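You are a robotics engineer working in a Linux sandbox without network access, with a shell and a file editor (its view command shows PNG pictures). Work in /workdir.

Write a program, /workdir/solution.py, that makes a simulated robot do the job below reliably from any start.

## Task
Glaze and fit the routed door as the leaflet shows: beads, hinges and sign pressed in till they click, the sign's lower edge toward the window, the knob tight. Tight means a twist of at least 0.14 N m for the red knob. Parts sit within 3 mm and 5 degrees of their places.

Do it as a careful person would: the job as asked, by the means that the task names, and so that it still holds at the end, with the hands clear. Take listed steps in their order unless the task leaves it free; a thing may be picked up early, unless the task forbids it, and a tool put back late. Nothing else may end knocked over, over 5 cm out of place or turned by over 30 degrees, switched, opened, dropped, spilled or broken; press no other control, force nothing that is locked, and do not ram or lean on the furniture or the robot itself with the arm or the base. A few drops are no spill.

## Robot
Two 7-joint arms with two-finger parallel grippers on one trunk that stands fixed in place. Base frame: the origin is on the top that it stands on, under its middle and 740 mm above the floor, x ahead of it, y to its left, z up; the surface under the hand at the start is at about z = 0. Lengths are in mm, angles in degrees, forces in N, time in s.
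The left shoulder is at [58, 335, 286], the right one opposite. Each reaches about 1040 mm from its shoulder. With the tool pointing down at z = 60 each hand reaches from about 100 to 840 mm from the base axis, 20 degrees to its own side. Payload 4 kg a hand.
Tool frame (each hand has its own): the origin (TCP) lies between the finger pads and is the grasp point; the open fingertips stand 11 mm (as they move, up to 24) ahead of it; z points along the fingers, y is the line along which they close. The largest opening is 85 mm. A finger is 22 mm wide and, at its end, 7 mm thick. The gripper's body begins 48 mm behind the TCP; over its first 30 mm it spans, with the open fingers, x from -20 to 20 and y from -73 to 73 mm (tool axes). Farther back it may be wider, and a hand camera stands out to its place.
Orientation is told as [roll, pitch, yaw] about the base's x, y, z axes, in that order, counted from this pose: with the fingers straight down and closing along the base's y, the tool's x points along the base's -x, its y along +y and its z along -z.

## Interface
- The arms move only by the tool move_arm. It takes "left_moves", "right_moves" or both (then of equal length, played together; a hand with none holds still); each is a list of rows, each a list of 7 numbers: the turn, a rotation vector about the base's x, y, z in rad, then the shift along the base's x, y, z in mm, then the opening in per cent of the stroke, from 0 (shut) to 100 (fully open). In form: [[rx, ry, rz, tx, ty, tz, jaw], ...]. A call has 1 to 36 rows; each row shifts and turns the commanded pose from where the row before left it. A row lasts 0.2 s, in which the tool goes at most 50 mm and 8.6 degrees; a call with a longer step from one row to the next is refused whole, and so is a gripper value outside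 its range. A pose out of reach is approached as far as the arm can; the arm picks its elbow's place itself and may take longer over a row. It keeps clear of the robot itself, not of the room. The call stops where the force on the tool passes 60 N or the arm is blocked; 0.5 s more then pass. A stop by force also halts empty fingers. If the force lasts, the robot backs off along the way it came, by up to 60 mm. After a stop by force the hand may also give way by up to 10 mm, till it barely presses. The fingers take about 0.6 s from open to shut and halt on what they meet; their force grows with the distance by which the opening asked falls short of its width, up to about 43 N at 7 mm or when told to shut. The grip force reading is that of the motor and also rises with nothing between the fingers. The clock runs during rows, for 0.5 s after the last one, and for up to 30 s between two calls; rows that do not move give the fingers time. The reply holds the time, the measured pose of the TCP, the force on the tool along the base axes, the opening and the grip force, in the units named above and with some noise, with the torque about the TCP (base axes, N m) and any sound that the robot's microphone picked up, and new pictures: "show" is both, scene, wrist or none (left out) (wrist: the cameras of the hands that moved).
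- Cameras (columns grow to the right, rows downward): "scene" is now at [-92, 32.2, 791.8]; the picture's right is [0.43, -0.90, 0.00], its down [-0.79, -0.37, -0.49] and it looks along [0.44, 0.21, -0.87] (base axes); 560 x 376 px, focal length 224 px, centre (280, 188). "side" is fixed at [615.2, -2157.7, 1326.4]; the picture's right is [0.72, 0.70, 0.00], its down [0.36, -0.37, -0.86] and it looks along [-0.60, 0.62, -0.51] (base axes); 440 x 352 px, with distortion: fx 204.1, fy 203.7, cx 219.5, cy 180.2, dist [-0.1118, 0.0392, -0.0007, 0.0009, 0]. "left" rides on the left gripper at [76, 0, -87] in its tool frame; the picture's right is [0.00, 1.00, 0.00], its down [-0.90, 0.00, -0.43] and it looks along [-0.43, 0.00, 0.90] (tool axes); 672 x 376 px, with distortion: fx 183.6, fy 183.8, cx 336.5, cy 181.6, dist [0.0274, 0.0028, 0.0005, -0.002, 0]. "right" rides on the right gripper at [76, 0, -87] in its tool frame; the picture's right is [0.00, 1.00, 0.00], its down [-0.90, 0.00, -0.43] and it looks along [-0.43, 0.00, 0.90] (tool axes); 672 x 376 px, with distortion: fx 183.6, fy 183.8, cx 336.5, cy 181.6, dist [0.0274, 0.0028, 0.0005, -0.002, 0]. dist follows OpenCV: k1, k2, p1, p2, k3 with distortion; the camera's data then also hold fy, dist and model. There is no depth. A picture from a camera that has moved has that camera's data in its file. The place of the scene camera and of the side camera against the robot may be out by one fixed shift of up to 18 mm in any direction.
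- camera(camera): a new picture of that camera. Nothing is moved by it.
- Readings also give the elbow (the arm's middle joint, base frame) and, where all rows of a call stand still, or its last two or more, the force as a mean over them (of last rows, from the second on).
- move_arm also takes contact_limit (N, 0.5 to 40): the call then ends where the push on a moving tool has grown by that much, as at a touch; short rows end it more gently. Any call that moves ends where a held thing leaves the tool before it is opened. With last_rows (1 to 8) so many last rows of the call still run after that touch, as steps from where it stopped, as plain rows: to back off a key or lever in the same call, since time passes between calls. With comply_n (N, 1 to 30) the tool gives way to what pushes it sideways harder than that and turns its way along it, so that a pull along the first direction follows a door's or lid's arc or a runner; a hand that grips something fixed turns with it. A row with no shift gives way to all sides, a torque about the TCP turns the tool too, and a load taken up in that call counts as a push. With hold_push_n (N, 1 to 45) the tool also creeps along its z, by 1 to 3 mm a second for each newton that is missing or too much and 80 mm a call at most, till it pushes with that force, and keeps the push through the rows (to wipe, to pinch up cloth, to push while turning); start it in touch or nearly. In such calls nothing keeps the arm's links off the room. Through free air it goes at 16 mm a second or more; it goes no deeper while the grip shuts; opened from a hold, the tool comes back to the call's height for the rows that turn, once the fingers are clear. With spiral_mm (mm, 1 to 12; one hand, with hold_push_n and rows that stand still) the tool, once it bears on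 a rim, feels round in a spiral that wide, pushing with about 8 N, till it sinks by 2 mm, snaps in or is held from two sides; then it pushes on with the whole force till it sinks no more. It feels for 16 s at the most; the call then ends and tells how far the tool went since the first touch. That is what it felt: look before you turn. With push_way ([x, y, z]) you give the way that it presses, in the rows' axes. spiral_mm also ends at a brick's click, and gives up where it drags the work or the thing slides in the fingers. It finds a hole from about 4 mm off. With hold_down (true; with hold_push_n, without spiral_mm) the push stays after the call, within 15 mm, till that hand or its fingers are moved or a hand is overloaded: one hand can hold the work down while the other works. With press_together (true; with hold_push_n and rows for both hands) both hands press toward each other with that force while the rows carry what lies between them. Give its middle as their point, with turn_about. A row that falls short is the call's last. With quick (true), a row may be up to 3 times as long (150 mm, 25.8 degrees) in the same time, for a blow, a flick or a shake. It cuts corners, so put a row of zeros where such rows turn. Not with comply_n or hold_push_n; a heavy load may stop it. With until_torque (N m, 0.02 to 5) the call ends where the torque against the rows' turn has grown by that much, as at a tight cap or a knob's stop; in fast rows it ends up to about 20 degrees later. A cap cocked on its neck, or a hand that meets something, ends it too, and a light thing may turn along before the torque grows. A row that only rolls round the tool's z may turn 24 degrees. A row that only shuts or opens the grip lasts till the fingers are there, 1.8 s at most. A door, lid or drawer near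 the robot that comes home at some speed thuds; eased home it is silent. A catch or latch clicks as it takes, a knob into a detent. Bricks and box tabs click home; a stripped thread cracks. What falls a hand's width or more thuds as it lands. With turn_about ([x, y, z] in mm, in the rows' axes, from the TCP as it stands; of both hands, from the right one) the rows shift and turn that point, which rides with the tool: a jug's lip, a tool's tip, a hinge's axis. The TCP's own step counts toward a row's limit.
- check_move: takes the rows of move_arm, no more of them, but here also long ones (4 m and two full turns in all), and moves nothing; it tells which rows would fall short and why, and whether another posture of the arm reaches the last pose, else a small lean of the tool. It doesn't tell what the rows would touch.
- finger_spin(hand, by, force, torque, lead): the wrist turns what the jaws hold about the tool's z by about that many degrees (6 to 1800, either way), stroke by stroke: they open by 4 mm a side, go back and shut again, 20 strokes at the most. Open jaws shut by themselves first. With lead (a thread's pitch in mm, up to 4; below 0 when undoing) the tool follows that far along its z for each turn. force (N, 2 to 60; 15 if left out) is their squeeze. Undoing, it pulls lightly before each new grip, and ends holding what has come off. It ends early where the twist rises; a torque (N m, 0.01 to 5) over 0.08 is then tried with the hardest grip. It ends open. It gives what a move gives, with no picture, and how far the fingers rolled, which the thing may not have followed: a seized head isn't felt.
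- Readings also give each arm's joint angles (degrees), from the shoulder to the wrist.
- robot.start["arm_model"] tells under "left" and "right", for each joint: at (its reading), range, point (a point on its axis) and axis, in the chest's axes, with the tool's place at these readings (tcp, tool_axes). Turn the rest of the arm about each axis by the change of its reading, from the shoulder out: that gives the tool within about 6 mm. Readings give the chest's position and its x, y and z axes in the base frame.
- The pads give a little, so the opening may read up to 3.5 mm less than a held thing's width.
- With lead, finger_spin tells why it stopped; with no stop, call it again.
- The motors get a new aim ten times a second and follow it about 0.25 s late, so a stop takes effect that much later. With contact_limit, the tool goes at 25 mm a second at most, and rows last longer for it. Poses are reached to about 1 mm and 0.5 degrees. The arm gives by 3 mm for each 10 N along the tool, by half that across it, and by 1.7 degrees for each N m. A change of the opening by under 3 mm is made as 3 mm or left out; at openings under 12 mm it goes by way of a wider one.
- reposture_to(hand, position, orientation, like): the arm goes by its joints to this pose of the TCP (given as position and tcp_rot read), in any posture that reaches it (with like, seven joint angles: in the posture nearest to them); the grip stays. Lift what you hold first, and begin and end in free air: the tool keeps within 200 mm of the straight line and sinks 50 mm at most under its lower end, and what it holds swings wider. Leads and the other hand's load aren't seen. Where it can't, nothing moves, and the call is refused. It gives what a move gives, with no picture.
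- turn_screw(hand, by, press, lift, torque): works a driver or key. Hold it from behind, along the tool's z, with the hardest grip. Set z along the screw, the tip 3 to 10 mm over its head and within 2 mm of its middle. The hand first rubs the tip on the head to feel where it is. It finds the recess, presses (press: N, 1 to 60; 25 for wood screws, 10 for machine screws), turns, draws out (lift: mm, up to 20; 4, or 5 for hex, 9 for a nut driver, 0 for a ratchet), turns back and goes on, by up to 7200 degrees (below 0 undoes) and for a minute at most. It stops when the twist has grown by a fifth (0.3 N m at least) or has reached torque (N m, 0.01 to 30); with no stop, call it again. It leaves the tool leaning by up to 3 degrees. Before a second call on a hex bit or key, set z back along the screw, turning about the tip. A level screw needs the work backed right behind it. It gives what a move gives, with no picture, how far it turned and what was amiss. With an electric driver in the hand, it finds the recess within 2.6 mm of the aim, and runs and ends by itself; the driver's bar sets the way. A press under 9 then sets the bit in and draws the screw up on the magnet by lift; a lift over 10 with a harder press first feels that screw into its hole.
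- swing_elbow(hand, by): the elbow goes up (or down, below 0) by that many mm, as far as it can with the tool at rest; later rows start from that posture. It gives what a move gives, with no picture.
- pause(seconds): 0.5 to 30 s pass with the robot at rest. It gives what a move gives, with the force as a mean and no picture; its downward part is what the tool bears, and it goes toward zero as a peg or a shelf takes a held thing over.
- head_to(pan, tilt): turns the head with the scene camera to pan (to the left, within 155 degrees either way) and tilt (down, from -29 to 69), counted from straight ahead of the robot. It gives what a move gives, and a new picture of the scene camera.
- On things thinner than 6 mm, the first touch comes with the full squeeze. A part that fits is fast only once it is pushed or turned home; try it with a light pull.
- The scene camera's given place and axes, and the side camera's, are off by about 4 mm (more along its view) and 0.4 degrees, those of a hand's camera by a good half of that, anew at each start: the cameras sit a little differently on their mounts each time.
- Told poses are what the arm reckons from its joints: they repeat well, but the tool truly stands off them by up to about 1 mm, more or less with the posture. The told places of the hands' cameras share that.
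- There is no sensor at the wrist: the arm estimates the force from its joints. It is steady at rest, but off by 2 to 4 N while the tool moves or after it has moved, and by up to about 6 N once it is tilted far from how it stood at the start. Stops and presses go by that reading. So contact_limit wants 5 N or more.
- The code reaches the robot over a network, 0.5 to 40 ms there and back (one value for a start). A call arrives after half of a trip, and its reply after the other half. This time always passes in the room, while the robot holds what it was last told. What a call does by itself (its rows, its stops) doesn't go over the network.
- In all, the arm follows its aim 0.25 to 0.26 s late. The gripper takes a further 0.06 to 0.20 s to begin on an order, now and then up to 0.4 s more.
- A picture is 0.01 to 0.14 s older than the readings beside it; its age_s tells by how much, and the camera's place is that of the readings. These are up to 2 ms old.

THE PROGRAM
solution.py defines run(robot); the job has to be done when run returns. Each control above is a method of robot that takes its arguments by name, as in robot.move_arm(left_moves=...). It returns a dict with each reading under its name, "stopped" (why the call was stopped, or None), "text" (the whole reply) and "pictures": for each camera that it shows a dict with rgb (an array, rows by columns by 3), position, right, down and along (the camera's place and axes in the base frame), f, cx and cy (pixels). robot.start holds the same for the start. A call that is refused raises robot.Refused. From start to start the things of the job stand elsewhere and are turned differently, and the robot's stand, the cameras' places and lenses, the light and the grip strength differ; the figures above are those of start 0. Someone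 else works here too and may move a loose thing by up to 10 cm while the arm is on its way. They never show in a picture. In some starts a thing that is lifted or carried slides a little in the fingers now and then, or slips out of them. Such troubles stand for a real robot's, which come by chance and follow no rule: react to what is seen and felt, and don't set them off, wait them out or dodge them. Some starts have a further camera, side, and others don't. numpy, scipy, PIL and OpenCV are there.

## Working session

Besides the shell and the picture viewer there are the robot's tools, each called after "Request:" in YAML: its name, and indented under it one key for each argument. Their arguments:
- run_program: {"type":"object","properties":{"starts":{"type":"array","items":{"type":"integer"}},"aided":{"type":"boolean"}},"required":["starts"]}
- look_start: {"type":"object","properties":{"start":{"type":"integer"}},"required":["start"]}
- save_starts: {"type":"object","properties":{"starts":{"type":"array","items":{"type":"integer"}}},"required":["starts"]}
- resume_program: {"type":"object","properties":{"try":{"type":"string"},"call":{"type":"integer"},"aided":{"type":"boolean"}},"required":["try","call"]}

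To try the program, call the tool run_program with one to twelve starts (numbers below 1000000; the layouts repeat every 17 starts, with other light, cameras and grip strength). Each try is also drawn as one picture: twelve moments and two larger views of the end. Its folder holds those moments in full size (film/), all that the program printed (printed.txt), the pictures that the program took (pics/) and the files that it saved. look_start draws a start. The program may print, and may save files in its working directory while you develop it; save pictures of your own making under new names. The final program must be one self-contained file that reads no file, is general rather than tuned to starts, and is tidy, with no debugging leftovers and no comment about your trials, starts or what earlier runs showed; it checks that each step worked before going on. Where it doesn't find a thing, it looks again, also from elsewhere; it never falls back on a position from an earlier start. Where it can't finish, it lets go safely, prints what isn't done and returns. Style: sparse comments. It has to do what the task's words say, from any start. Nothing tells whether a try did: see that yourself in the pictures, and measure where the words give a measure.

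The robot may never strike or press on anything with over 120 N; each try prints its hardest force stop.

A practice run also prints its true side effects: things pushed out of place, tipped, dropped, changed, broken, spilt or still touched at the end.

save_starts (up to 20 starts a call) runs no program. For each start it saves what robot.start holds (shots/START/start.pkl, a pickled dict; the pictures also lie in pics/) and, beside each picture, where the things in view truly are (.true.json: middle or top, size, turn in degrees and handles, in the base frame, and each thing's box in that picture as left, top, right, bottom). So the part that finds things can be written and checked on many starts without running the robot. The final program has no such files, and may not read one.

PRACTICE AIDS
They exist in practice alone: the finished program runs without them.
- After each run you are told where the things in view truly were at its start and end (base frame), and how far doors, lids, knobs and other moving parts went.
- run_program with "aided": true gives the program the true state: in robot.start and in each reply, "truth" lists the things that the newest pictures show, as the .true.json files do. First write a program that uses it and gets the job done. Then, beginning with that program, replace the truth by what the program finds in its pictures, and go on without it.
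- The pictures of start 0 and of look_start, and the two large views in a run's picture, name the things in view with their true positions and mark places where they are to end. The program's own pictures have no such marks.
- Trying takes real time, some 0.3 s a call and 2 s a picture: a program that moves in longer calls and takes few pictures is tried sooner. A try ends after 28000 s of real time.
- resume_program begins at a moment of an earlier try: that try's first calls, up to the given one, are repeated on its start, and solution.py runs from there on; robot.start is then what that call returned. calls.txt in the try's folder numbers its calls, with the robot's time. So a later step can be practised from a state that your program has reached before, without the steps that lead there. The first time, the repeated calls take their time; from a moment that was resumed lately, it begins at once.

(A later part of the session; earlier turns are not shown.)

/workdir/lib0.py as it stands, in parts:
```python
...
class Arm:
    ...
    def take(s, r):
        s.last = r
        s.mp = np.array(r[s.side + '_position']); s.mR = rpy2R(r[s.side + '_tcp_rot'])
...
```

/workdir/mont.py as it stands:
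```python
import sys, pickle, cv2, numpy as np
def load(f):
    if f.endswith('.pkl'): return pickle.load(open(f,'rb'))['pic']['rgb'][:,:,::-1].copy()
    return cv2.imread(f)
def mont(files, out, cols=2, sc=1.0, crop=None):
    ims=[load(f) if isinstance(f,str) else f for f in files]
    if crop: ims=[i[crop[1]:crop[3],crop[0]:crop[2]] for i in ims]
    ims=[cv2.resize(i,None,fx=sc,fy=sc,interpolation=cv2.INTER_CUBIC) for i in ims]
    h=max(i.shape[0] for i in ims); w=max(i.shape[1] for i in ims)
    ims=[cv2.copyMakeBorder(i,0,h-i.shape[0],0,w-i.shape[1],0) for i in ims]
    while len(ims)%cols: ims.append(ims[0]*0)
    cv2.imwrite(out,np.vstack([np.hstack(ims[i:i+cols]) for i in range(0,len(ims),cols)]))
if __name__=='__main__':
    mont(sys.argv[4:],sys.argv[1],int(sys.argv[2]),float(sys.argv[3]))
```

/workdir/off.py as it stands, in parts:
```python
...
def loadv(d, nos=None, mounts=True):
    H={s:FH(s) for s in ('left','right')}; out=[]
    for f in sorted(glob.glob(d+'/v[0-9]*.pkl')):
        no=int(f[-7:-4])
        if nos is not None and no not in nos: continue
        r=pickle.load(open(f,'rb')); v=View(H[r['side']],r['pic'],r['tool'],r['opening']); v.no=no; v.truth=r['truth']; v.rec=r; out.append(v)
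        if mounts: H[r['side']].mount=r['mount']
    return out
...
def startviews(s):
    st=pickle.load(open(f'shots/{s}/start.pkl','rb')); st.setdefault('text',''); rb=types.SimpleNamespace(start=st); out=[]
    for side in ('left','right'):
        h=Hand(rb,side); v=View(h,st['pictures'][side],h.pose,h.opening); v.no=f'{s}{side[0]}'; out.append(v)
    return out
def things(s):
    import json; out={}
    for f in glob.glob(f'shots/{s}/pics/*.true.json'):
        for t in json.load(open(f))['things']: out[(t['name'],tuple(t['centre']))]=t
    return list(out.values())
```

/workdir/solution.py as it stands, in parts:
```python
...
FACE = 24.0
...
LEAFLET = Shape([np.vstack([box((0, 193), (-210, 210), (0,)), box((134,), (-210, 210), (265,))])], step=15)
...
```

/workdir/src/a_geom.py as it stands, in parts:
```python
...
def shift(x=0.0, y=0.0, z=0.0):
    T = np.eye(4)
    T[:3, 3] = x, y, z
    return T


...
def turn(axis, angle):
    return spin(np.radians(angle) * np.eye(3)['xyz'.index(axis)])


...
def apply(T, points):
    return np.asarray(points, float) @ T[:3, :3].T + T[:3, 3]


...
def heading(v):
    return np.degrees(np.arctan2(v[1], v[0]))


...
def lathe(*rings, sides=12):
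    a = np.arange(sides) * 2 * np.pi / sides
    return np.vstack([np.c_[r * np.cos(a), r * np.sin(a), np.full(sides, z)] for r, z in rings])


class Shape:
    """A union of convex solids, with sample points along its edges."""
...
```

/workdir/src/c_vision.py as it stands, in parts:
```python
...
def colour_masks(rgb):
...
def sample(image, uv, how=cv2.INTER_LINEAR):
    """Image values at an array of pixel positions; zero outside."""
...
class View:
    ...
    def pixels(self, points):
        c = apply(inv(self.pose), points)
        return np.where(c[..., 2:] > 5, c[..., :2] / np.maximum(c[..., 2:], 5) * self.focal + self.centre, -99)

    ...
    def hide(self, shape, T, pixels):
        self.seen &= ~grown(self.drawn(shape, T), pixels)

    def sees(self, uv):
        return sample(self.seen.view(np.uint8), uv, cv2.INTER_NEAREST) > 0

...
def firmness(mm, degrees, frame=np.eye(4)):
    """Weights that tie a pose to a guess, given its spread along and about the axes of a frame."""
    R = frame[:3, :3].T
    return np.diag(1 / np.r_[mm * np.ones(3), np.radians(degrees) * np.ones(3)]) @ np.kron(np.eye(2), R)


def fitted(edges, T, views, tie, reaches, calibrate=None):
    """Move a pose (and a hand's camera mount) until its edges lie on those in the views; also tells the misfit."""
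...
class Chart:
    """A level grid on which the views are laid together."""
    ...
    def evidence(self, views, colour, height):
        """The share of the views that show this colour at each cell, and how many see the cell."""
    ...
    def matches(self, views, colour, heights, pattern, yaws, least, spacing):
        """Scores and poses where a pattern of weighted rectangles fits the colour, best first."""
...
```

```bash
cd /workdir; cat > src/e_room.py <<'E'
# ---------------------------------------------------------------- the room

def find_door(views):
    pattern = [(-100, 100, -150, 150, 1.4), (-46, 46, -83, 83, -0.8), (-128, -108, -110, 110, -0.15),
               (108, 128, -110, 110, -0.15), (-60, 60, 158, 178, -0.15), (-60, 60, -178, -158, -0.15)]
    chart = Chart(np.eye(4), (-200, 950), (-950, 950), 5)
    for _, T in chart.matches(views, 'pale', [FACE], pattern, range(0, 180, 4), 0.4, 150):
        options = [fitted(door_edges, shift(z=-FACE) @ T @ turn('z', flip), views,
                          firmness((10, 10, 0.05), (0.01, 0.01, 5)), (6, 4, 3, 2)) for flip in (0, 180)]
        door, misfit = max(options, key=lambda option: hole_contrast(views, option[0]))
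        if misfit < 1.2 and hole_contrast(views, door) > 0.08:
            return door
    return None


def hole_contrast(views, door):
    """How much darker the face is where the hinges' holes should be."""
    spots = np.array(HOLES)[:, None] + np.vstack([lathe((2, 0), sides=4), lathe((11, 0), sides=4)])
    contrasts = [0.0]
    for view in views:
        uv = view.pixels(apply(door, spots))
        light = sample(view.rgb, uv).mean(-1)[view.sees(uv).all(1)]
        contrasts += list(1 - light[:, :4].min(1) / np.maximum(np.median(light[:, 4:], axis=1), 1))
    return np.median(contrasts)


class Room:
    """The door, and what the hands have to keep clear of."""

    def __init__(self, door, views, shoulders):
        self.door, self.parts = door, []
        self.chart = Chart(door, (-450, 560), (-1150, 900), 5)
        feet = [lathe((60, 0), (60, 360)) + (x, y, 0) for x, y, _ in shoulders]
        self.furniture = [(Shape(MAST + feet, step=100), np.eye(4))]
        self.walls = []
        self.survey(views)

    def survey(self, views):
        pattern = [(3, 30, -210, 210, 1), (-30, -3, -210, 210, -1), (3, 25, 225, 265, -0.2), (3, 25, -265, -225, -0.2)]
        del self.furniture[1:]
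        for _, T in self.chart.matches(views, 'white', [0], pattern, range(-40, 41, 4), 0.45, 350):
            self.furniture.append((LEAFLET, T))
        for view, (shape, T) in itertools.product(views, self.furniture):
            view.hide(shape, T, 3)
        wall, seen = self.chart.evidence(views, 'wall', 0)
        places = self.chart.grid[..., :2]
        seen &= places[..., 0] > -100
        self.walls = []
        for axis, sign in ((0, 1), (1, 1), (1, -1)):
            way = sign * np.take(places[..., axis], 0, 1 - axis)[::sign]
            count = seen.sum(1 - axis)[::sign]
            share = (wall * seen).sum(1 - axis)[::sign] / np.maximum(count, 1)
            solid = np.convolve((share > 0.6) & (count > 8), np.ones(14))[13:] == 14
            for distance in way[solid & (way > 200)][:1]:
                normal = sign * self.door[:3, axis]
                self.walls.append((normal, distance + normal @ self.door[:3, 3]))
                seen &= sign * places[..., axis] < distance
E
cat > t8.py <<'E'
exec(open('off.py').read())
ims=[]
for s in range(37):
    vs=startviews(s); t0=time.time(); D=find_door(vs)
    if D is None: print(s,'no door'); continue
    R=Room(D,vs,[v.hand.shoulder for v in vs])
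    lf=[t for t in things(s) if t['name']=='leaflet']
    print(s,D[:2,3].round(0),round(heading(D[:2,0]),1),'holes %.2f %.2f'%(hole_contrast(vs,D),hole_contrast(vs,D@turn('z',180))),'leaf',[(apply(T,(96,0,0))[:2].round().tolist(),round(heading(T[:2,0]))) for _,T in R.furniture[1:]],[(t['centre'][:2],t['yaw']) for t in lf],'walls',[round(d-n@D[:3,3]) for n,d in R.walls],'%.1fs'%(time.time()-t0))
E
python3 t8.py
```

```text
0 [350. 207.] -0.1 holes 0.82 0.01 leaf [([616.0, 168.0], 4)] [([615.0, 177.0], -87.0)] walls [400, 635] 0.4s
1 [251. 312.] -0.0 holes 0.70 0.00 leaf [([497.0, 277.0], 0), ([531.0, -600.0], -4)] [([529.0, -580.0], -90.0)] walls [395, 630] 0.3s
2 [350. 209.] 0.2 holes 0.82 0.00 leaf [([632.0, 170.0], 0), ([719.0, -129.0], 36), ([634.0, -695.0], 0)] [([630.0, 178.0], -91.0)] walls [400, 635] 0.4s
3 [348. 308.] 0.1 holes 0.64 0.00 leaf [([604.0, 313.0], 0), ([796.0, 732.0], -40), ([925.0, -86.0], 0)] [([604.0, 321.0], -90.0)] walls [390, 625] 0.4s
4 [301. 159.] -0.2 holes 0.91 0.01 leaf [([567.0, 50.0], 4)] [([564.0, 61.0], -87.0)] walls [400, 635, 840] 0.4s
5 [351. 311.] -0.1 holes 0.72 0.00 leaf [([611.0, 287.0], 4), ([835.0, 713.0], -40), ([630.0, -599.0], 0)] [([613.0, 290.0], -86.0)] walls [395, 630] 0.4s
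6 [349. 213.] -0.1 holes 0.38 0.00 leaf [([615.0, 166.0], -4), ([728.0, 436.0], -40), ([836.0, -241.0], 40)] [([612.0, 161.0], -93.0)] walls [395, 625] 0.4s
7 no door
8 [350. 209.] -0.3 holes 0.75 0.00 leaf [([616.0, 151.0], -4), ([701.0, -161.0], 36), ([627.0, -692.0], 0)] [([615.0, 154.0], -93.0)] walls [395, 635] 0.4s
9 [301. 158.] -0.1 holes 0.82 0.00 leaf [([557.0, 104.0], 4), ([838.0, -866.0], 40)] [([555.0, 111.0], -87.0)] walls [400, 635] 0.4s
10 [350. 207.] 0.2 holes 0.87 0.00 leaf [([616.0, 250.0], 4), ([731.0, -725.0], 40), ([734.0, -25.0], 40)] [([616.0, 256.0], -86.0)] walls [400, 635] 0.4s
11 [350. 211.] -0.1 holes 0.91 0.01 leaf [([636.0, 225.0], 0), ([634.0, -662.0], -4), ([845.0, 608.0], -40)] [([632.0, 225.0], -90.0)] walls [400, 635] 0.4s
12 [250. 209.] 0.1 holes 0.86 0.00 leaf [([511.0, 210.0], 0), ([704.0, -249.0], 36), ([703.0, 648.0], -40)] [([511.0, 213.0], -90.0)] walls [400, 635] 0.3s
13 [348. 310.] 0.0 holes 0.47 0.00 leaf [([831.0, 859.0], -40), ([603.0, 354.0], 8), ([635.0, -615.0], 0)] [([600.0, 362.0], -82.0)] walls [400, 635] 0.3s
14 [352. 307.] -0.0 holes 0.18 0.01 leaf [([790.0, -217.0], 36), ([603.0, 214.0], 4), ([751.0, -626.0], 40)] [([603.0, 225.0], -87.0)] walls [390, 630] 0.3s
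15 [323. 184.] -45.2 holes 0.79 0.00 leaf [([489.0, 3.0], -45)] [([492.0, 9.0], -135.0)] walls [405, 635] 0.3s
16 [296. 159.] 0.1 holes 0.78 0.00 leaf [([557.0, 151.0], 4), ([770.0, -314.0], 36), ([774.0, 563.0], -40), ([589.0, -665.0], 32)] [([560.0, 155.0], -85.0)] walls [395, 635] 0.3s
17 [349. 209.] 0.1 holes 0.63 0.00 leaf [([828.0, -248.0], 40), ([615.0, 176.0], 4)] [([615.0, 177.0], -87.0)] walls [400, 630] 0.4s
18 no door
19 [347. 210.] -0.2 holes 0.77 0.01 leaf [([828.0, -246.0], 40), ([628.0, 173.0], 0), ([731.0, -725.0], 40)] [([630.0, 178.0], -91.0)] walls [395, 635] 0.4s
20 [350. 309.] -0.4 holes 0.80 0.00 leaf [([601.0, 313.0], 0), ([847.0, 794.0], -40), ([630.0, -597.0], 0)] [([604.0, 321.0], -90.0)] walls [395, 630] 0.4s
21 [300. 155.] -0.0 holes 0.68 0.00 leaf [([566.0, 51.0], 4), ([684.0, -254.0], 40)] [([564.0, 61.0], -87.0)] walls [395, 635] 0.4s
22 [351. 310.] 0.1 holes 0.82 -0.00 leaf [([617.0, 282.0], 4), ([819.0, 739.0], -40), ([638.0, -600.0], 0), ([830.0, -138.0], 40)] [([613.0, 290.0], -86.0)] walls [375, 640] 0.3s
23 [351. 211.] 0.1 holes 0.55 0.00 leaf [([611.0, 159.0], -4), ([745.0, -727.0], 40), ([672.0, -133.0], 32)] [([613.0, 161.0], -93.0)] walls [395, 635] 0.3s
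24 [302. 158.] -0.3 holes 0.67 0.00 leaf [([538.0, 187.0], 0), ([793.0, 679.0], -40)] [([537.0, 195.0], -90.0)] walls [400, 630] 0.3s
25 [349. 211.] 0.2 holes 0.63 0.00 leaf [([620.0, 155.0], -4), ([829.0, -306.0], 40), ([637.0, -698.0], 0)] [([615.0, 153.0], -93.0)] walls [395, 630] 0.3s
26 [299. 159.] -0.3 holes 0.77 0.00 leaf [([554.0, 109.0], 4)] [([555.0, 111.0], -87.0)] walls [395, 635] 0.3s
27 [349. 209.] 0.5 holes 0.51 0.01 leaf [([614.0, 253.0], 4), ([841.0, -175.0], 40), ([879.0, -776.0], 32)] [([616.0, 256.0], -86.0)] walls [390, 635] 0.3s
28 [348. 207.] -0.2 holes 0.73 0.01 leaf [([629.0, 216.0], 0), ([833.0, 604.0], -40), ([626.0, -694.0], 0)] [([632.0, 225.0], -90.0)] walls [395, 630] 0.3s
29 [250. 207.] 0.3 holes 0.81 0.00 leaf [] [([511.0, 213.0], -90.0)] walls [405, 640] 0.3s
30 [350. 311.] 0.2 holes 0.59 -0.00 leaf [([600.0, 370.0], 8), ([840.0, -71.0], 40), ([741.0, -626.0], 40)] [([600.0, 362.0], -82.0)] walls [400, 630] 0.4s
31 [348. 310.] -0.1 holes 0.74 0.01 leaf [([604.0, 221.0], 4), ([745.0, -629.0], 40), ([827.0, 632.0], -40)] [([603.0, 225.0], -87.0)] walls [395, 630] 0.3s
32 [327. 183.] -45.2 holes 0.79 0.01 leaf [([493.0, 2.0], -45)] [([492.0, 9.0], -135.0)] walls [395, 635] 0.3s
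33 [298. 154.] -0.1 holes 0.51 0.00 leaf [] [([560.0, 155.0], -85.0)] walls [640] 0.3s
34 [348. 209.] 0.1 holes 0.58 0.00 leaf [([619.0, 166.0], 4), ([801.0, -254.0], 36), ([635.0, -706.0], 0)] [([615.0, 177.0], -87.0)] walls [405, 640] 0.3s
35 [249. 314.] -0.1 holes 0.74 0.00 leaf [([528.0, -597.0], 0), ([500.0, 283.0], 0)] [([529.0, -580.0], -90.0)] walls [400, 635] 0.3s
36 [349. 207.] -0.2 holes 0.87 0.00 leaf [([635.0, 171.0], 0)] [([630.0, 178.0], -91.0)] walls [400, 630] 0.3s
```

```bash
cd /workdir; cat > t9.py <<'E'
exec(open('off.py').read())
ims=[]
for s in (7,18,29,33):
    for v in startviews(s):
        im=v.rgb[...,::-1].copy(); cv2.putText(im,v.no,(3,16),0,.6,(0,255,255),2); ims.append(im)
mont(ims,'v/a.png',2,.85)
for s in range(37):
    out=[]
    for v in startviews(s):
        hsv=cv2.cvtColor(v.rgb.astype(np.float32)/255,cv2.COLOR_RGB2HSV); b=(hsv[...,0]>160)&(hsv[...,0]<260)&v.seen&(hsv[...,2]>.15)
        out.append((np.median(v.rgb[b],0).astype(int).tolist(), round(b.mean(),2), int(np.percentile(v.rgb[...,1][v.seen],99))))
    print(s,out)
E
python3 t9.py
```

```text
0 [([84, 91, 91], np.float64(0.17), 220), ([109, 110, 110], np.float64(0.0), 220)]
1 [([104, 111, 111], np.float64(0.16), 255), ([101, 108, 106], np.float64(0.06), 217)]
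2 [([86, 93, 96], np.float64(0.27), 225), ([107, 116, 119], np.float64(0.28), 238)]
3 [([87, 94, 94], np.float64(0.17), 208), ([98, 100, 100], np.float64(0.0), 206)]
4 [([73, 78, 79], np.float64(0.17), 185), ([105, 110, 111], np.float64(0.17), 218)]
5 [([111, 122, 123], np.float64(0.26), 254), ([125, 125, 126], np.float64(0.01), 249)]
6 [([104, 112, 113], np.float64(0.23), 246), ([-9223372036854775808, -9223372036854775808, -9223372036854775808], np.float64(0.0), 239)]
7 [([77, 85, 87], np.float64(0.2), 237), ([101, 109, 109], np.float64(0.16), 220)]
8 [([84, 87, 87], np.float64(0.01), 202), ([122, 129, 128], np.float64(0.2), 242)]
9 [([86, 90, 90], np.float64(0.07), 197), ([108, 116, 117], np.float64(0.22), 232)]
10 [([124, 131, 129], np.float64(0.03), 249), ([110, 119, 118], np.float64(0.22), 230)]
11 [([116, 123, 122], np.float64(0.07), 240), ([100, 104, 104], np.float64(0.06), 203)]
12 [([108, 114, 114], np.float64(0.05), 235), ([88, 100, 103], np.float64(0.29), 216)]
13 [([117, 124, 123], np.float64(0.08), 245), ([95, 104, 103], np.float64(0.24), 208)]
14 [([102, 108, 107], np.float64(0.06), 202), ([114, 119, 119], np.float64(0.05), 239)]
15 [([101, 110, 110], np.float64(0.18), 221), ([123, 128, 128], np.float64(0.03), 238)]
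16 [([92, 98, 100], np.float64(0.19), 219), ([114, 123, 125], np.float64(0.21), 255)]
17 [([103, 110, 113], np.float64(0.24), 221), ([103, 112, 112], np.float64(0.26), 210)]
18 [([103, 107, 107], np.float64(0.03), 240), ([92, 99, 100], np.float64(0.21), 219)]
19 [([125, 129, 128], np.float64(0.0), 249), ([108, 114, 114], np.float64(0.13), 213)]
20 [([84, 87, 87], np.float64(0.0), 205), ([102, 106, 106], np.float64(0.11), 226)]
21 [([100, 107, 107], np.float64(0.15), 246), ([134, 138, 137], np.float64(0.01), 255)]
22 [([84, 90, 91], np.float64(0.25), 220), ([101, 109, 112], np.float64(0.26), 222)]
23 [([91, 95, 94], np.float64(0.0), 195), ([115, 120, 119], np.float64(0.12), 226)]
24 [([104, 105, 105], np.float64(0.0), 244), ([118, 127, 126], np.float64(0.16), 248)]
25 [([83, 86, 87], np.float64(0.14), 191), ([107, 114, 114], np.float64(0.22), 226)]
26 [([96, 102, 102], np.float64(0.12), 229), ([103, 109, 109], np.float64(0.16), 221)]
27 [([115, 123, 121], np.float64(0.02), 235), ([100, 104, 103], np.float64(0.0), 203)]
28 [([105, 107, 107], np.float64(0.01), 214), ([128, 133, 132], np.float64(0.08), 255)]
29 [([110, 116, 115], np.float64(0.07), 240), ([71, 74, 73], np.float64(0.0), 163)]
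30 [([105, 117, 118], np.float64(0.19), 255), ([102, 111, 112], np.float64(0.27), 209)]
31 [([138, 145, 143], np.float64(0.02), 246), ([103, 107, 106], np.float64(0.01), 216)]
32 [([112, 119, 120], np.float64(0.17), 232), ([113, 116, 116], np.float64(0.06), 214)]
33 [([98, 101, 100], np.float64(0.0), 207), ([92, 109, 116], np.float64(0.34), 215)]
34 [([98, 112, 114], np.float64(0.21), 255), ([96, 103, 102], np.float64(0.07), 220)]
35 [([87, 94, 96], np.float64(0.22), 215), ([102, 109, 110], np.float64(0.21), 222)]
36 [([85, 90, 90], np.float64(0.15), 216), ([116, 121, 122], np.float64(0.22), 232)]
numpy/_core/fromnumeric.py:3860: RuntimeWarning: Mean of empty slice.
  return _methods._mean(a, axis=axis, dtype=dtype,
numpy/_core/_methods.py:136: RuntimeWarning: invalid value encountered in divide
  ret = um.true_divide(
/workdir/t9.py:11: RuntimeWarning: invalid value encountered in cast
  out.append((np.median(v.rgb[b],0).astype(int).tolist(), round(b.mean(),2), int(np.percentile(v.rgb[...,1][v.seen],99))))
```

View /workdir/v/a.png

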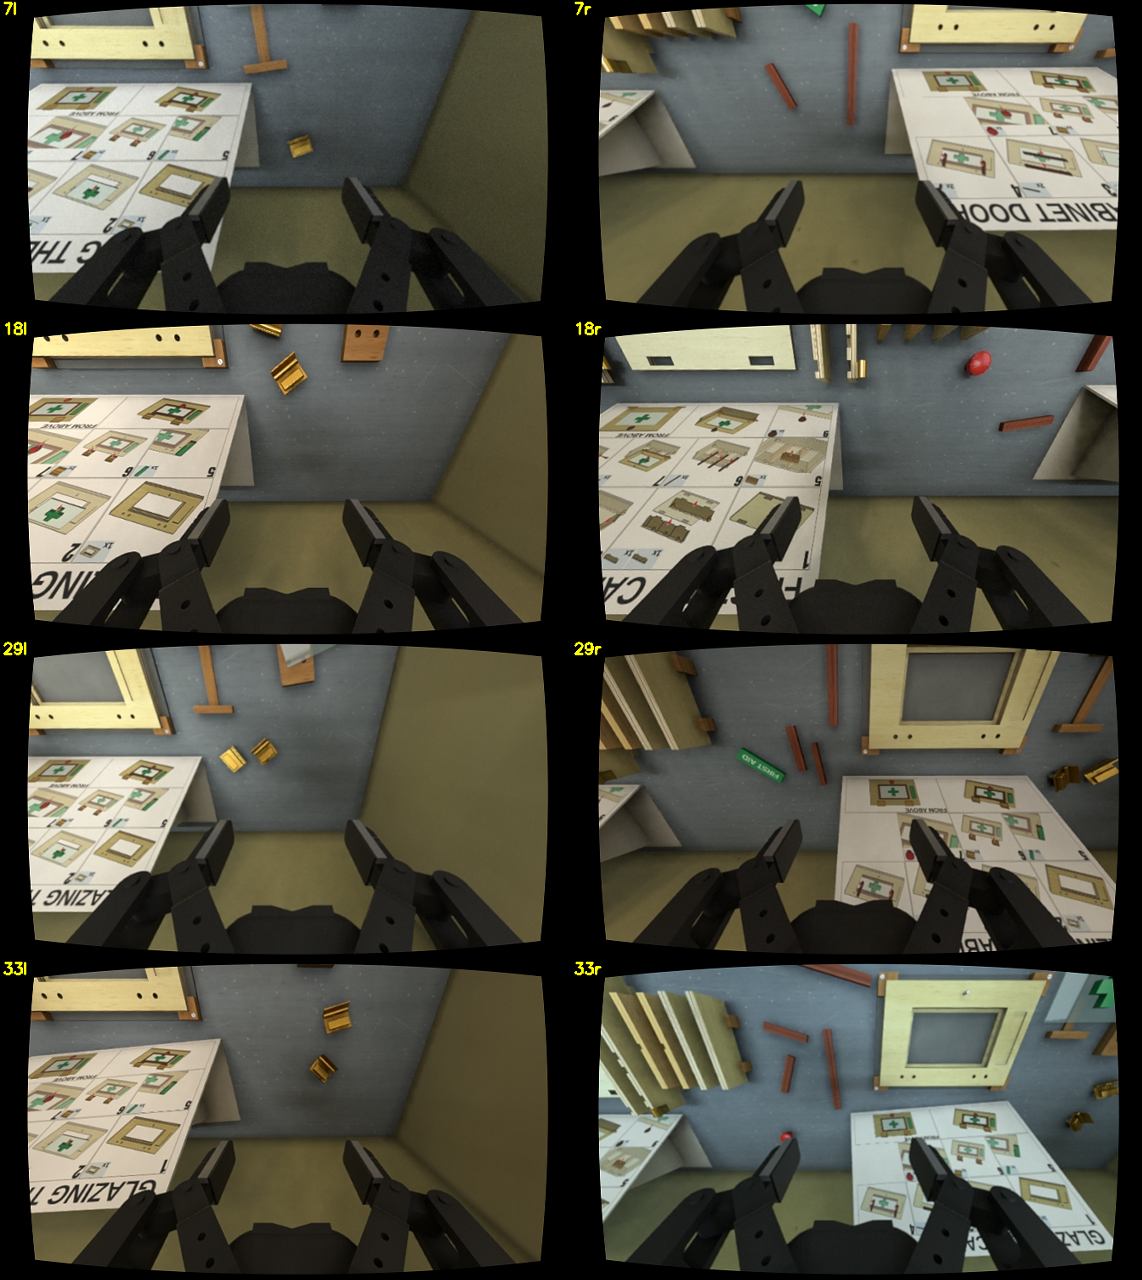

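```bash
cd /workdir; cat > t9.py <<'E'
exec(open('off.py').read())
import json
def gain(v):
    hsv=cv2.cvtColor(cv2.GaussianBlur(v.rgb.astype(np.float32)/255,(0,0),1.5),cv2.COLOR_RGB2HSV)
    b=(hsv[...,1]<.27)&(hsv[...,2]>.2)&(hsv[...,2]<.56)&v.seen; b[200:]=0
    return np.array([100,106,107])/np.median(v.rgb[b],0)
crops={k:[] for k in ('hinge','bead','knob','sign','block','rest','pane')}
for s in range(37):
    th=things(s)
    for v in startviews(s):
        g=gain(v); im=np.clip(v.rgb*g,0,255).astype(np.uint8)
        for t in th:
            k=[k for k in crops if k in t['name'].split()[-1]]
            if not k: continue
            uv=v.pixels(np.array(t['centre'],float))
            if v.sees(uv[None])[0] and 20<uv[0]<650 and 20<uv[1]<350:
                u,w=uv.astype(int); crops[k[0]].append(im[w-20:w+20,u-20:u+20])
ims=[]
for k in ('hinge',):
    for c in crops[k]:
        h,s,v=cv2.split(cv2.cvtColor(cv2.GaussianBlur(c.astype(np.float32)/255,(0,0),.6),cv2.COLOR_RGB2HSV))
        m=colour_masks(c); o=np.zeros_like(c); o[...,0]=255*m['brown']; o[...,1]=255*m['brass']; o[...,2]=255*m['pale']
        ims.append(np.vstack([c,o])[...,::-1])
print({k:len(c) for k,c in crops.items()})
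mont([cv2.resize(i,None,fx=2,fy=2,interpolation=0) for i in ims],'v/a.png',18,1)
for k,cs in crops.items():
    P=np.vstack([cv2.cvtColor(cv2.GaussianBlur(c.astype(np.float32)/255,(0,0),.6),cv2.COLOR_RGB2HSV)[17:23,17:23].reshape(-1,3) for c in cs]); P=P[P[:,1]>.3]; P[:,0]=np.where(P[:,0]>300,P[:,0]-360,P[:,0])
    print(k,np.percentile(P,(1,5,25,50,75,95,99),axis=0).T.round(2).tolist())
E
python3 t9.py
```

```text
{'hinge': 104, 'bead': 180, 'knob': 28, 'sign': 21, 'block': 45, 'rest': 60, 'pane': 35}
hinge [[30.48, 35.82, 38.88, 39.98, 41.06, 43.16, 45.92], [0.44, 0.6, 0.69, 0.75, 0.83, 0.94, 0.99], [0.15, 0.18, 0.28, 0.4, 0.59, 0.83, 0.94]]
bead [[12.72, 13.9, 15.3, 16.16, 16.93, 18.06, 19.34], [0.36, 0.45, 0.57, 0.62, 0.65, 0.72, 0.78], [0.14, 0.19, 0.35, 0.42, 0.47, 0.53, 0.58]]
knob [[-1.98, -0.49, 1.09, 1.94, 2.6, 3.59, 4.24], [0.36, 0.39, 0.48, 0.57, 0.66, 0.75, 0.78], [0.43, 0.53, 0.7, 0.75, 0.8, 0.87, 0.91]]
sign [[136.77, 137.57, 139.38, 140.59, 141.72, 142.94, 143.98], [0.3, 0.31, 0.36, 0.46, 0.57, 0.67, 0.74], [0.24, 0.38, 0.56, 0.63, 0.68, 0.78, 0.86]]
block [[29.39, 29.71, 30.35, 30.78, 31.2, 31.91, 32.41], [0.56, 0.58, 0.6, 0.62, 0.63, 0.66, 0.67], [0.35, 0.37, 0.45, 0.48, 0.53, 0.57, 0.63]]
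rest [[29.66, 30.33, 31.38, 34.27, 140.78, 142.39, 143.43], [0.31, 0.33, 0.5, 0.56, 0.59, 0.63, 0.79], [0.2, 0.37, 0.51, 0.56, 0.65, 0.71, 0.74]]
pane [[131.56, 134.5, 138.57, 140.21, 141.37, 142.57, 143.36], [0.31, 0.33, 0.45, 0.54, 0.63, 0.74, 0.79], [0.26, 0.4, 0.5, 0.54, 0.63, 0.7, 0.74]]
```

View /workdir/v/a.png

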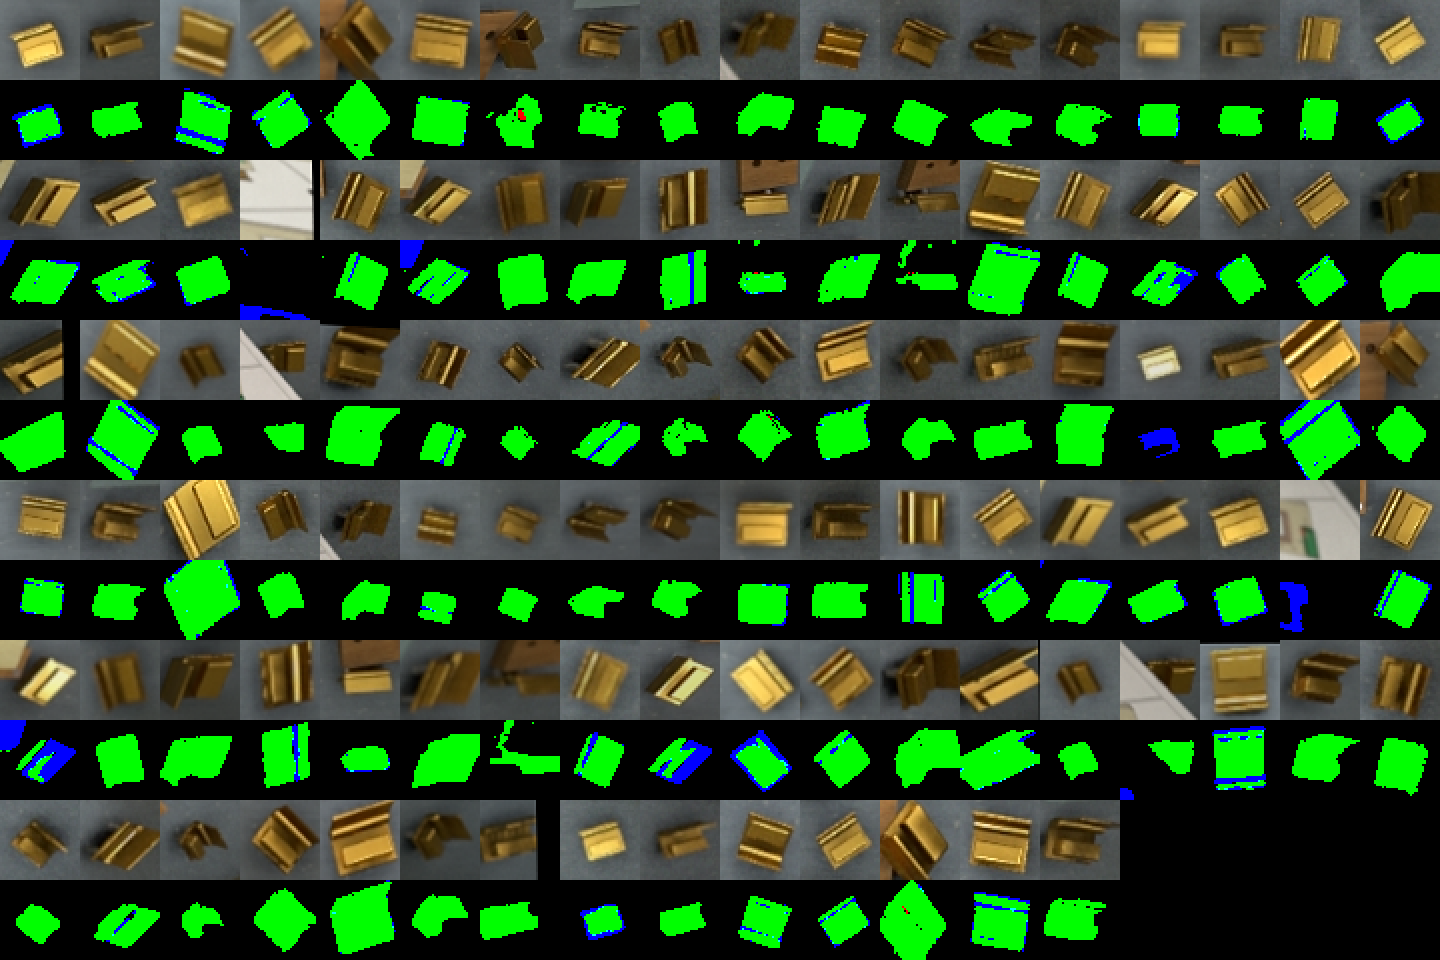

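```bash
cd /workdir; cat body.py; cut -c1-220 runs/013*/printed.txt | head -40; cut -c1-200 runs/012*/printed.txt | tail -32; tail -5 runs/013*/calls.txt | cut -c1-200
```

```text
def run(robot):
    R = Hand(robot, 'right')
    for tq in (0.18, 0.18, 0.22, 0.26, 0.3, 0.36, 0.45, 0.6, 0.8, 1.1):
        r = R.note(robot.finger_spin(hand='right', by=120, force=15, torque=tq, lead=1.0))
        t = [t for t in robot.camera(camera='right')['truth'] if 'knob' in t['name']][0]
        say('#', tq, r['fingers rolled'], r['strokes'], r.get('heard'), R.stopped, t['yaw'], t['centre'])
        if r.get('heard'): break
   >> 427.9 taken
   >> keys {'taken': ''}
   >> 439.4 fingers rolled: 0.0
   >> 439.4 strokes: 2
   >> 439.4 stopped: the twist at the wrist rose to the torque asked for
   >> keys {'fingers rolled': 0.0, 'strokes': 2}
# 0.18 0.0 2 None the twist at the wrist rose to the torque asked for 30.0 [270.0, 209.0, 40.0]
   >> 451.1 fingers rolled: 0.0
   >> 451.1 strokes: 2
   >> 451.1 stopped: the twist at the wrist rose to the torque asked for
   >> keys {'fingers rolled': 0.0, 'strokes': 2}
# 0.18 0.0 2 None the twist at the wrist rose to the torque asked for 29.0 [270.0, 209.0, 40.0]
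   >> 462.9 fingers rolled: 2.0
   >> 462.9 strokes: 2
   >> 462.9 stopped: the twist at the wrist rose to the torque asked for
   >> keys {'fingers rolled': 2.0, 'strokes': 2}
# 0.22 2.0 2 None the twist at the wrist rose to the torque asked for 27.0 [270.0, 209.0, 40.0]
   >> 474.5 fingers rolled: 1.0
   >> 474.5 strokes: 2
   >> 474.5 stopped: the twist at the wrist rose to the torque asked for
   >> keys {'fingers rolled': 1.0, 'strokes': 2}
# 0.26 1.0 2 None the twist at the wrist rose to the torque asked for 26.0 [270.0, 209.0, 40.0]
   >> 486.1 fingers rolled: 1.0
   >> 486.1 strokes: 2
   >> 486.1 stopped: the twist at the wrist rose to the torque asked for
   >> keys {'fingers rolled': 1.0, 'strokes': 2}
# 0.3 1.0 2 None the twist at the wrist rose to the torque asked for 25.0 [270.0, 210.0, 40.0]
   >> 497.8 fingers rolled: 1.0
   >> 497.8 strokes: 2
   >> 497.8 stopped: the twist at the wrist rose to the torque asked for
   >> keys {'fingers rolled': 1.0, 'strokes': 2}
# 0.36 1.0 2 None the twist at the wrist rose to the torque asked for 28.0 [269.0, 209.0, 40.0]
   >> 513.2 fingers rolled: 1.0
   >> 513.2 strokes: 1
   >> 513.2 stopped: the grip shut on nothing
   >> keys {'fingers rolled': 1.0, 'strokes': 1}
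# 0.45 1.0 1 None the grip shut on nothing 26.0 [269.0, 210.0, 40.0]
   >> 515.3 fingers rolled: 0.0
   >> 515.3 strokes: 0
   >> 515.3 stopped: the jaws are shut, and hold nothing
   >> 427.9 strokes: 3
   >> 427.9 stopped: the twist at the wrist rose to the torque asked for
   >> keys {'fingers rolled': 136.0, 'strokes': 3}
[269.9 209.6  71.4] 127.1 [0.6 0.1 0.5] [0.08, -0.02, -0.14] 46.5 -109.2 the twist at the wrist rose to the torque asked for
['stopped', 'text', 'time_s', 'chest position', 'chest axes', 'head pan, tilt', 'stops so far', 'fingers rolled', 'strokes', 'truth', 'pictures']
   T {'name': 'red knob', 'centre': [270.0, 209.0, 40.0], 'size': [32.0, 32.0, 31.0], 'yaw': 33.0, 'tilt': 0, 'foot_top_z': [24.0, 55.0]}
time_s: 427.9
left_position: [300.2, 600.5, 330.2]
left_tcp_rot: [0.0, -0.1, -60.0]
left_contact_force: [1.0, -1.1, 1.4]
left_mean force: [0.97, -1.06, 1.32]
left_moment: [-0.12, 0.36, -0.12]
left_grip_width: 0.0
left_grasp_force: 34.1
left_joint angles: [-31.2, 7.2, 20.2, 94.8, -2.6, 78.4, -68.3]
left_elbow: [103.9, 363.0, 703.0]
right_position: [269.9, 209.6, 71.4]
right_tcp_rot: [0.8, -1.5, 127.1]
right_contact_force: [0.6, 0.1, 0.5]
right_mean force: [0.48, 0.04, 0.55]
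right_moment: [0.08, -0.02, -0.14]
right_grip_width: 46.5
right_grasp_force: 0.2
right_joint angles: [76.1, 49.9, 16.0, 75.6, -16.6, 56.7, -109.2]
right_elbow: [143.0, -17.9, 556.1]
chest position: [-0.0, 0.0, 285.7]
chest axes: [[1.0, 0.0, 0.0], [0.0, 1.0, 0.0], [0.0, 0.0, 1.0]]
head pan, tilt: [25.3, 60.7]
stops so far: 1, the hardest at 64 N
fingers rolled: 136.0
strokes: 3
stopped: the twist at the wrist rose to the torque asked for
185 515.3 s camera
186 517.3 s finger_spin
187 517.3 s camera
188 519.3 s finger_spin
189 519.3 s camera
```

```bash
cd /workdir; cat > t6.py <<'E'
exec(open('off.py').read())
X={v.no:v for v in loadv('runs/010_start0')}
S=shift(349.3,-97.09,6)@turn('z',12.43)
gx,gy=np.meshgrid(np.arange(-39.75,40,.5),np.arange(5.75,-6,-.5))
P=apply(S,np.stack([gx,gy,0*gx+5.8],-1))
im=sum(sample(X[n].rgb[...,0].astype(np.float32),X[n].pixels(P),cv2.INTER_CUBIC) for n in (25,26))/2
cv2.imwrite('v/a.png',cv2.resize(im,None,fx=5,fy=5))
sm=cv2.resize(im,(64,7),interpolation=cv2.INTER_AREA); t=(np.percentile(sm,10)+np.percentile(sm,95))/2
for r in sm: print(''.join('#' if a>t else ' ' for a in r)+'|')
E
python3 t6.py
```

```text
  ######  ##  #              ##     ####                        |
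 #######  ## ###   ###       ##    #######  ##    ##  #       ##|
###   ##  ##  #######        ##   ###        ###  ##  #      ###|
##    ##  ##   ## ###        ##    ######    #######  #  #######|
##    ##  ##   #####         ##        ###  ##    ##  #       ##|
########  ##    ####       #####   ### ###  ###  ###  #      ###|
  ######  ##     ##       ########  ####      #####   #  ###### |[ WARN:0@0.702] global loadsave.cpp:1063 imwrite_ Unsupported depth image for selected encoder is fallbacked to CV_8U.
```

View /workdir/v/a.png

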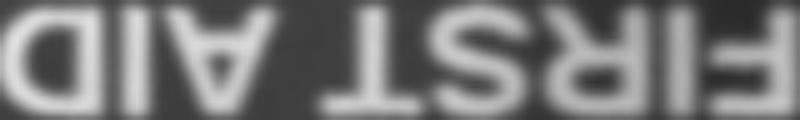

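```bash
cd /workdir; cat > t6.py <<'E'
exec(open('off.py').read())
X={v.no:v for v in loadv('runs/010_start0')}
S=shift(349.3,-97.09,6)@turn('z',192.43)
gx,gy=np.meshgrid(np.arange(-41.875,42,.25),np.arange(6.875,-7,-.25))
P=apply(S,np.stack([gx,gy,0*gx+5.8],-1))
im=sum(sample(X[n].rgb[...,0].astype(np.float32),X[n].pixels(P),cv2.INTER_CUBIC) for n in (25,26))/2
sm=cv2.resize(im,(84,7),interpolation=cv2.INTER_AREA); t=(np.percentile(sm,10)+np.percentile(sm,92))/2
for r in sm: print(''.join('#' if a>t else '.' for a in r))
E
python3 t6.py; cat sfit.py | head -40; grep -n "def all_edges" -A14 t*.py | head -30
```

```text
....................................................................................
..########...##..##########...########..##########........####.....###.##########...
..###........##..###....###...###..........###...........######....###.####....###..
..########...##..#########.....#######.....###..........########...###.####....###..
..###........##..###...###..........###....###.........##########..###.####...####..
..###........##..###....###...########.....###.........###....###..###..#########...
....................................................................................
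from scipy.optimize import least_squares
def barycentric(S):
    C=S.corners; W=[]; off=0; pairs=[]
    for c in S.solids:
        pairs+=[(off+a,off+b) for a,b in itertools.combinations(range(len(c)),2)]; off+=len(c)
    pairs=np.array(pairs); A=C[pairs[:,0]]; d=C[pairs[:,1]]-A
    def f(P):
        t=((P[:,None]-A)*d).sum(-1)/(d*d).sum(-1); e=np.linalg.norm(A+t[...,None]*d-P[:,None],axis=-1)+(np.abs(t-.5)>.5)
        j=e.argmin(1); return pairs[j,0],pairs[j,1],t[np.arange(len(P)),j][:,None]
    return f
def shapefit(solids,g0,colour,groups,gs=1.0,tie=(5,5),reaches=(4,3,2,1.5,1.5),mount=True,pv=(.3,.06)):
    """groups: [(T, views)] or [(H, views, holders)]"""
    g0=np.array(g0,float); n=len(g0); views=[v for g in groups for v in g[1]]; hands=list({id(v.hand):v.hand for v in views}.values()); m0=[h.mount.copy() for h in hands]
    x=np.r_[g0,np.zeros(6*len(groups)+6*len(hands)+6*len(views))]
    def un(x):
        r=x[n:].reshape(-1,6); Ts=[nudged(g[0],r[i]) for i,g in enumerate(groups)]
        for i,h in enumerate(hands): h.mount=nudged(m0[i],r[len(groups)+i])
        out=[];k=len(groups)+len(hands)
        for T,g in zip(Ts,groups):
            for j,v in enumerate(g[1]):
                out.append(nudged((g[2][j] if len(g)>2 else np.eye(4))@T,r[k])); k+=1
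        return x[:n],Ts,out,r
    sig=lambda a,b: np.r_[[a]*3,[np.radians(b)]*3]
    for reach in reaches:
        g,Ts,Tv,r=un(x); S=Shape(solids(g),1.5); bc=barycentric(S); M=[]
        for v,T in zip(views,Tv):
            p,uv,ac,w=outline_edges(v,S,colour,T,reach); M.append((*bc(p),uv,ac,w))
        def res(x):
            g,Ts,Tv,r=un(x); C=np.vstack(solids(g))
            e=[((v.pixels(apply(T,C[a]*(1-t)+C[b]*t))-uv)*ac).sum(1)*np.sqrt(w) for v,T,(a,b,t,uv,ac,w) in zip(views,Tv,M)]
            k=len(groups); return np.r_[np.concatenate(e),(g-g0)*.3/gs,(r[:k]/sig(*tie)).ravel()*.5,(r[k:k+len(hands)]/(sig(1.5,.15) if mount else sig(.01,.001))).ravel(),(r[k+len(hands):]/sig(*pv)).ravel()]
        x=least_squares(res,x,loss='soft_l1',f_scale=.3,x_scale='jac',max_nfev=10).x
        print(x[:n],round(np.median(np.abs(res(x))),3))
    g,Ts,Tv,r=un(x); return g,Ts,Tv,views
```

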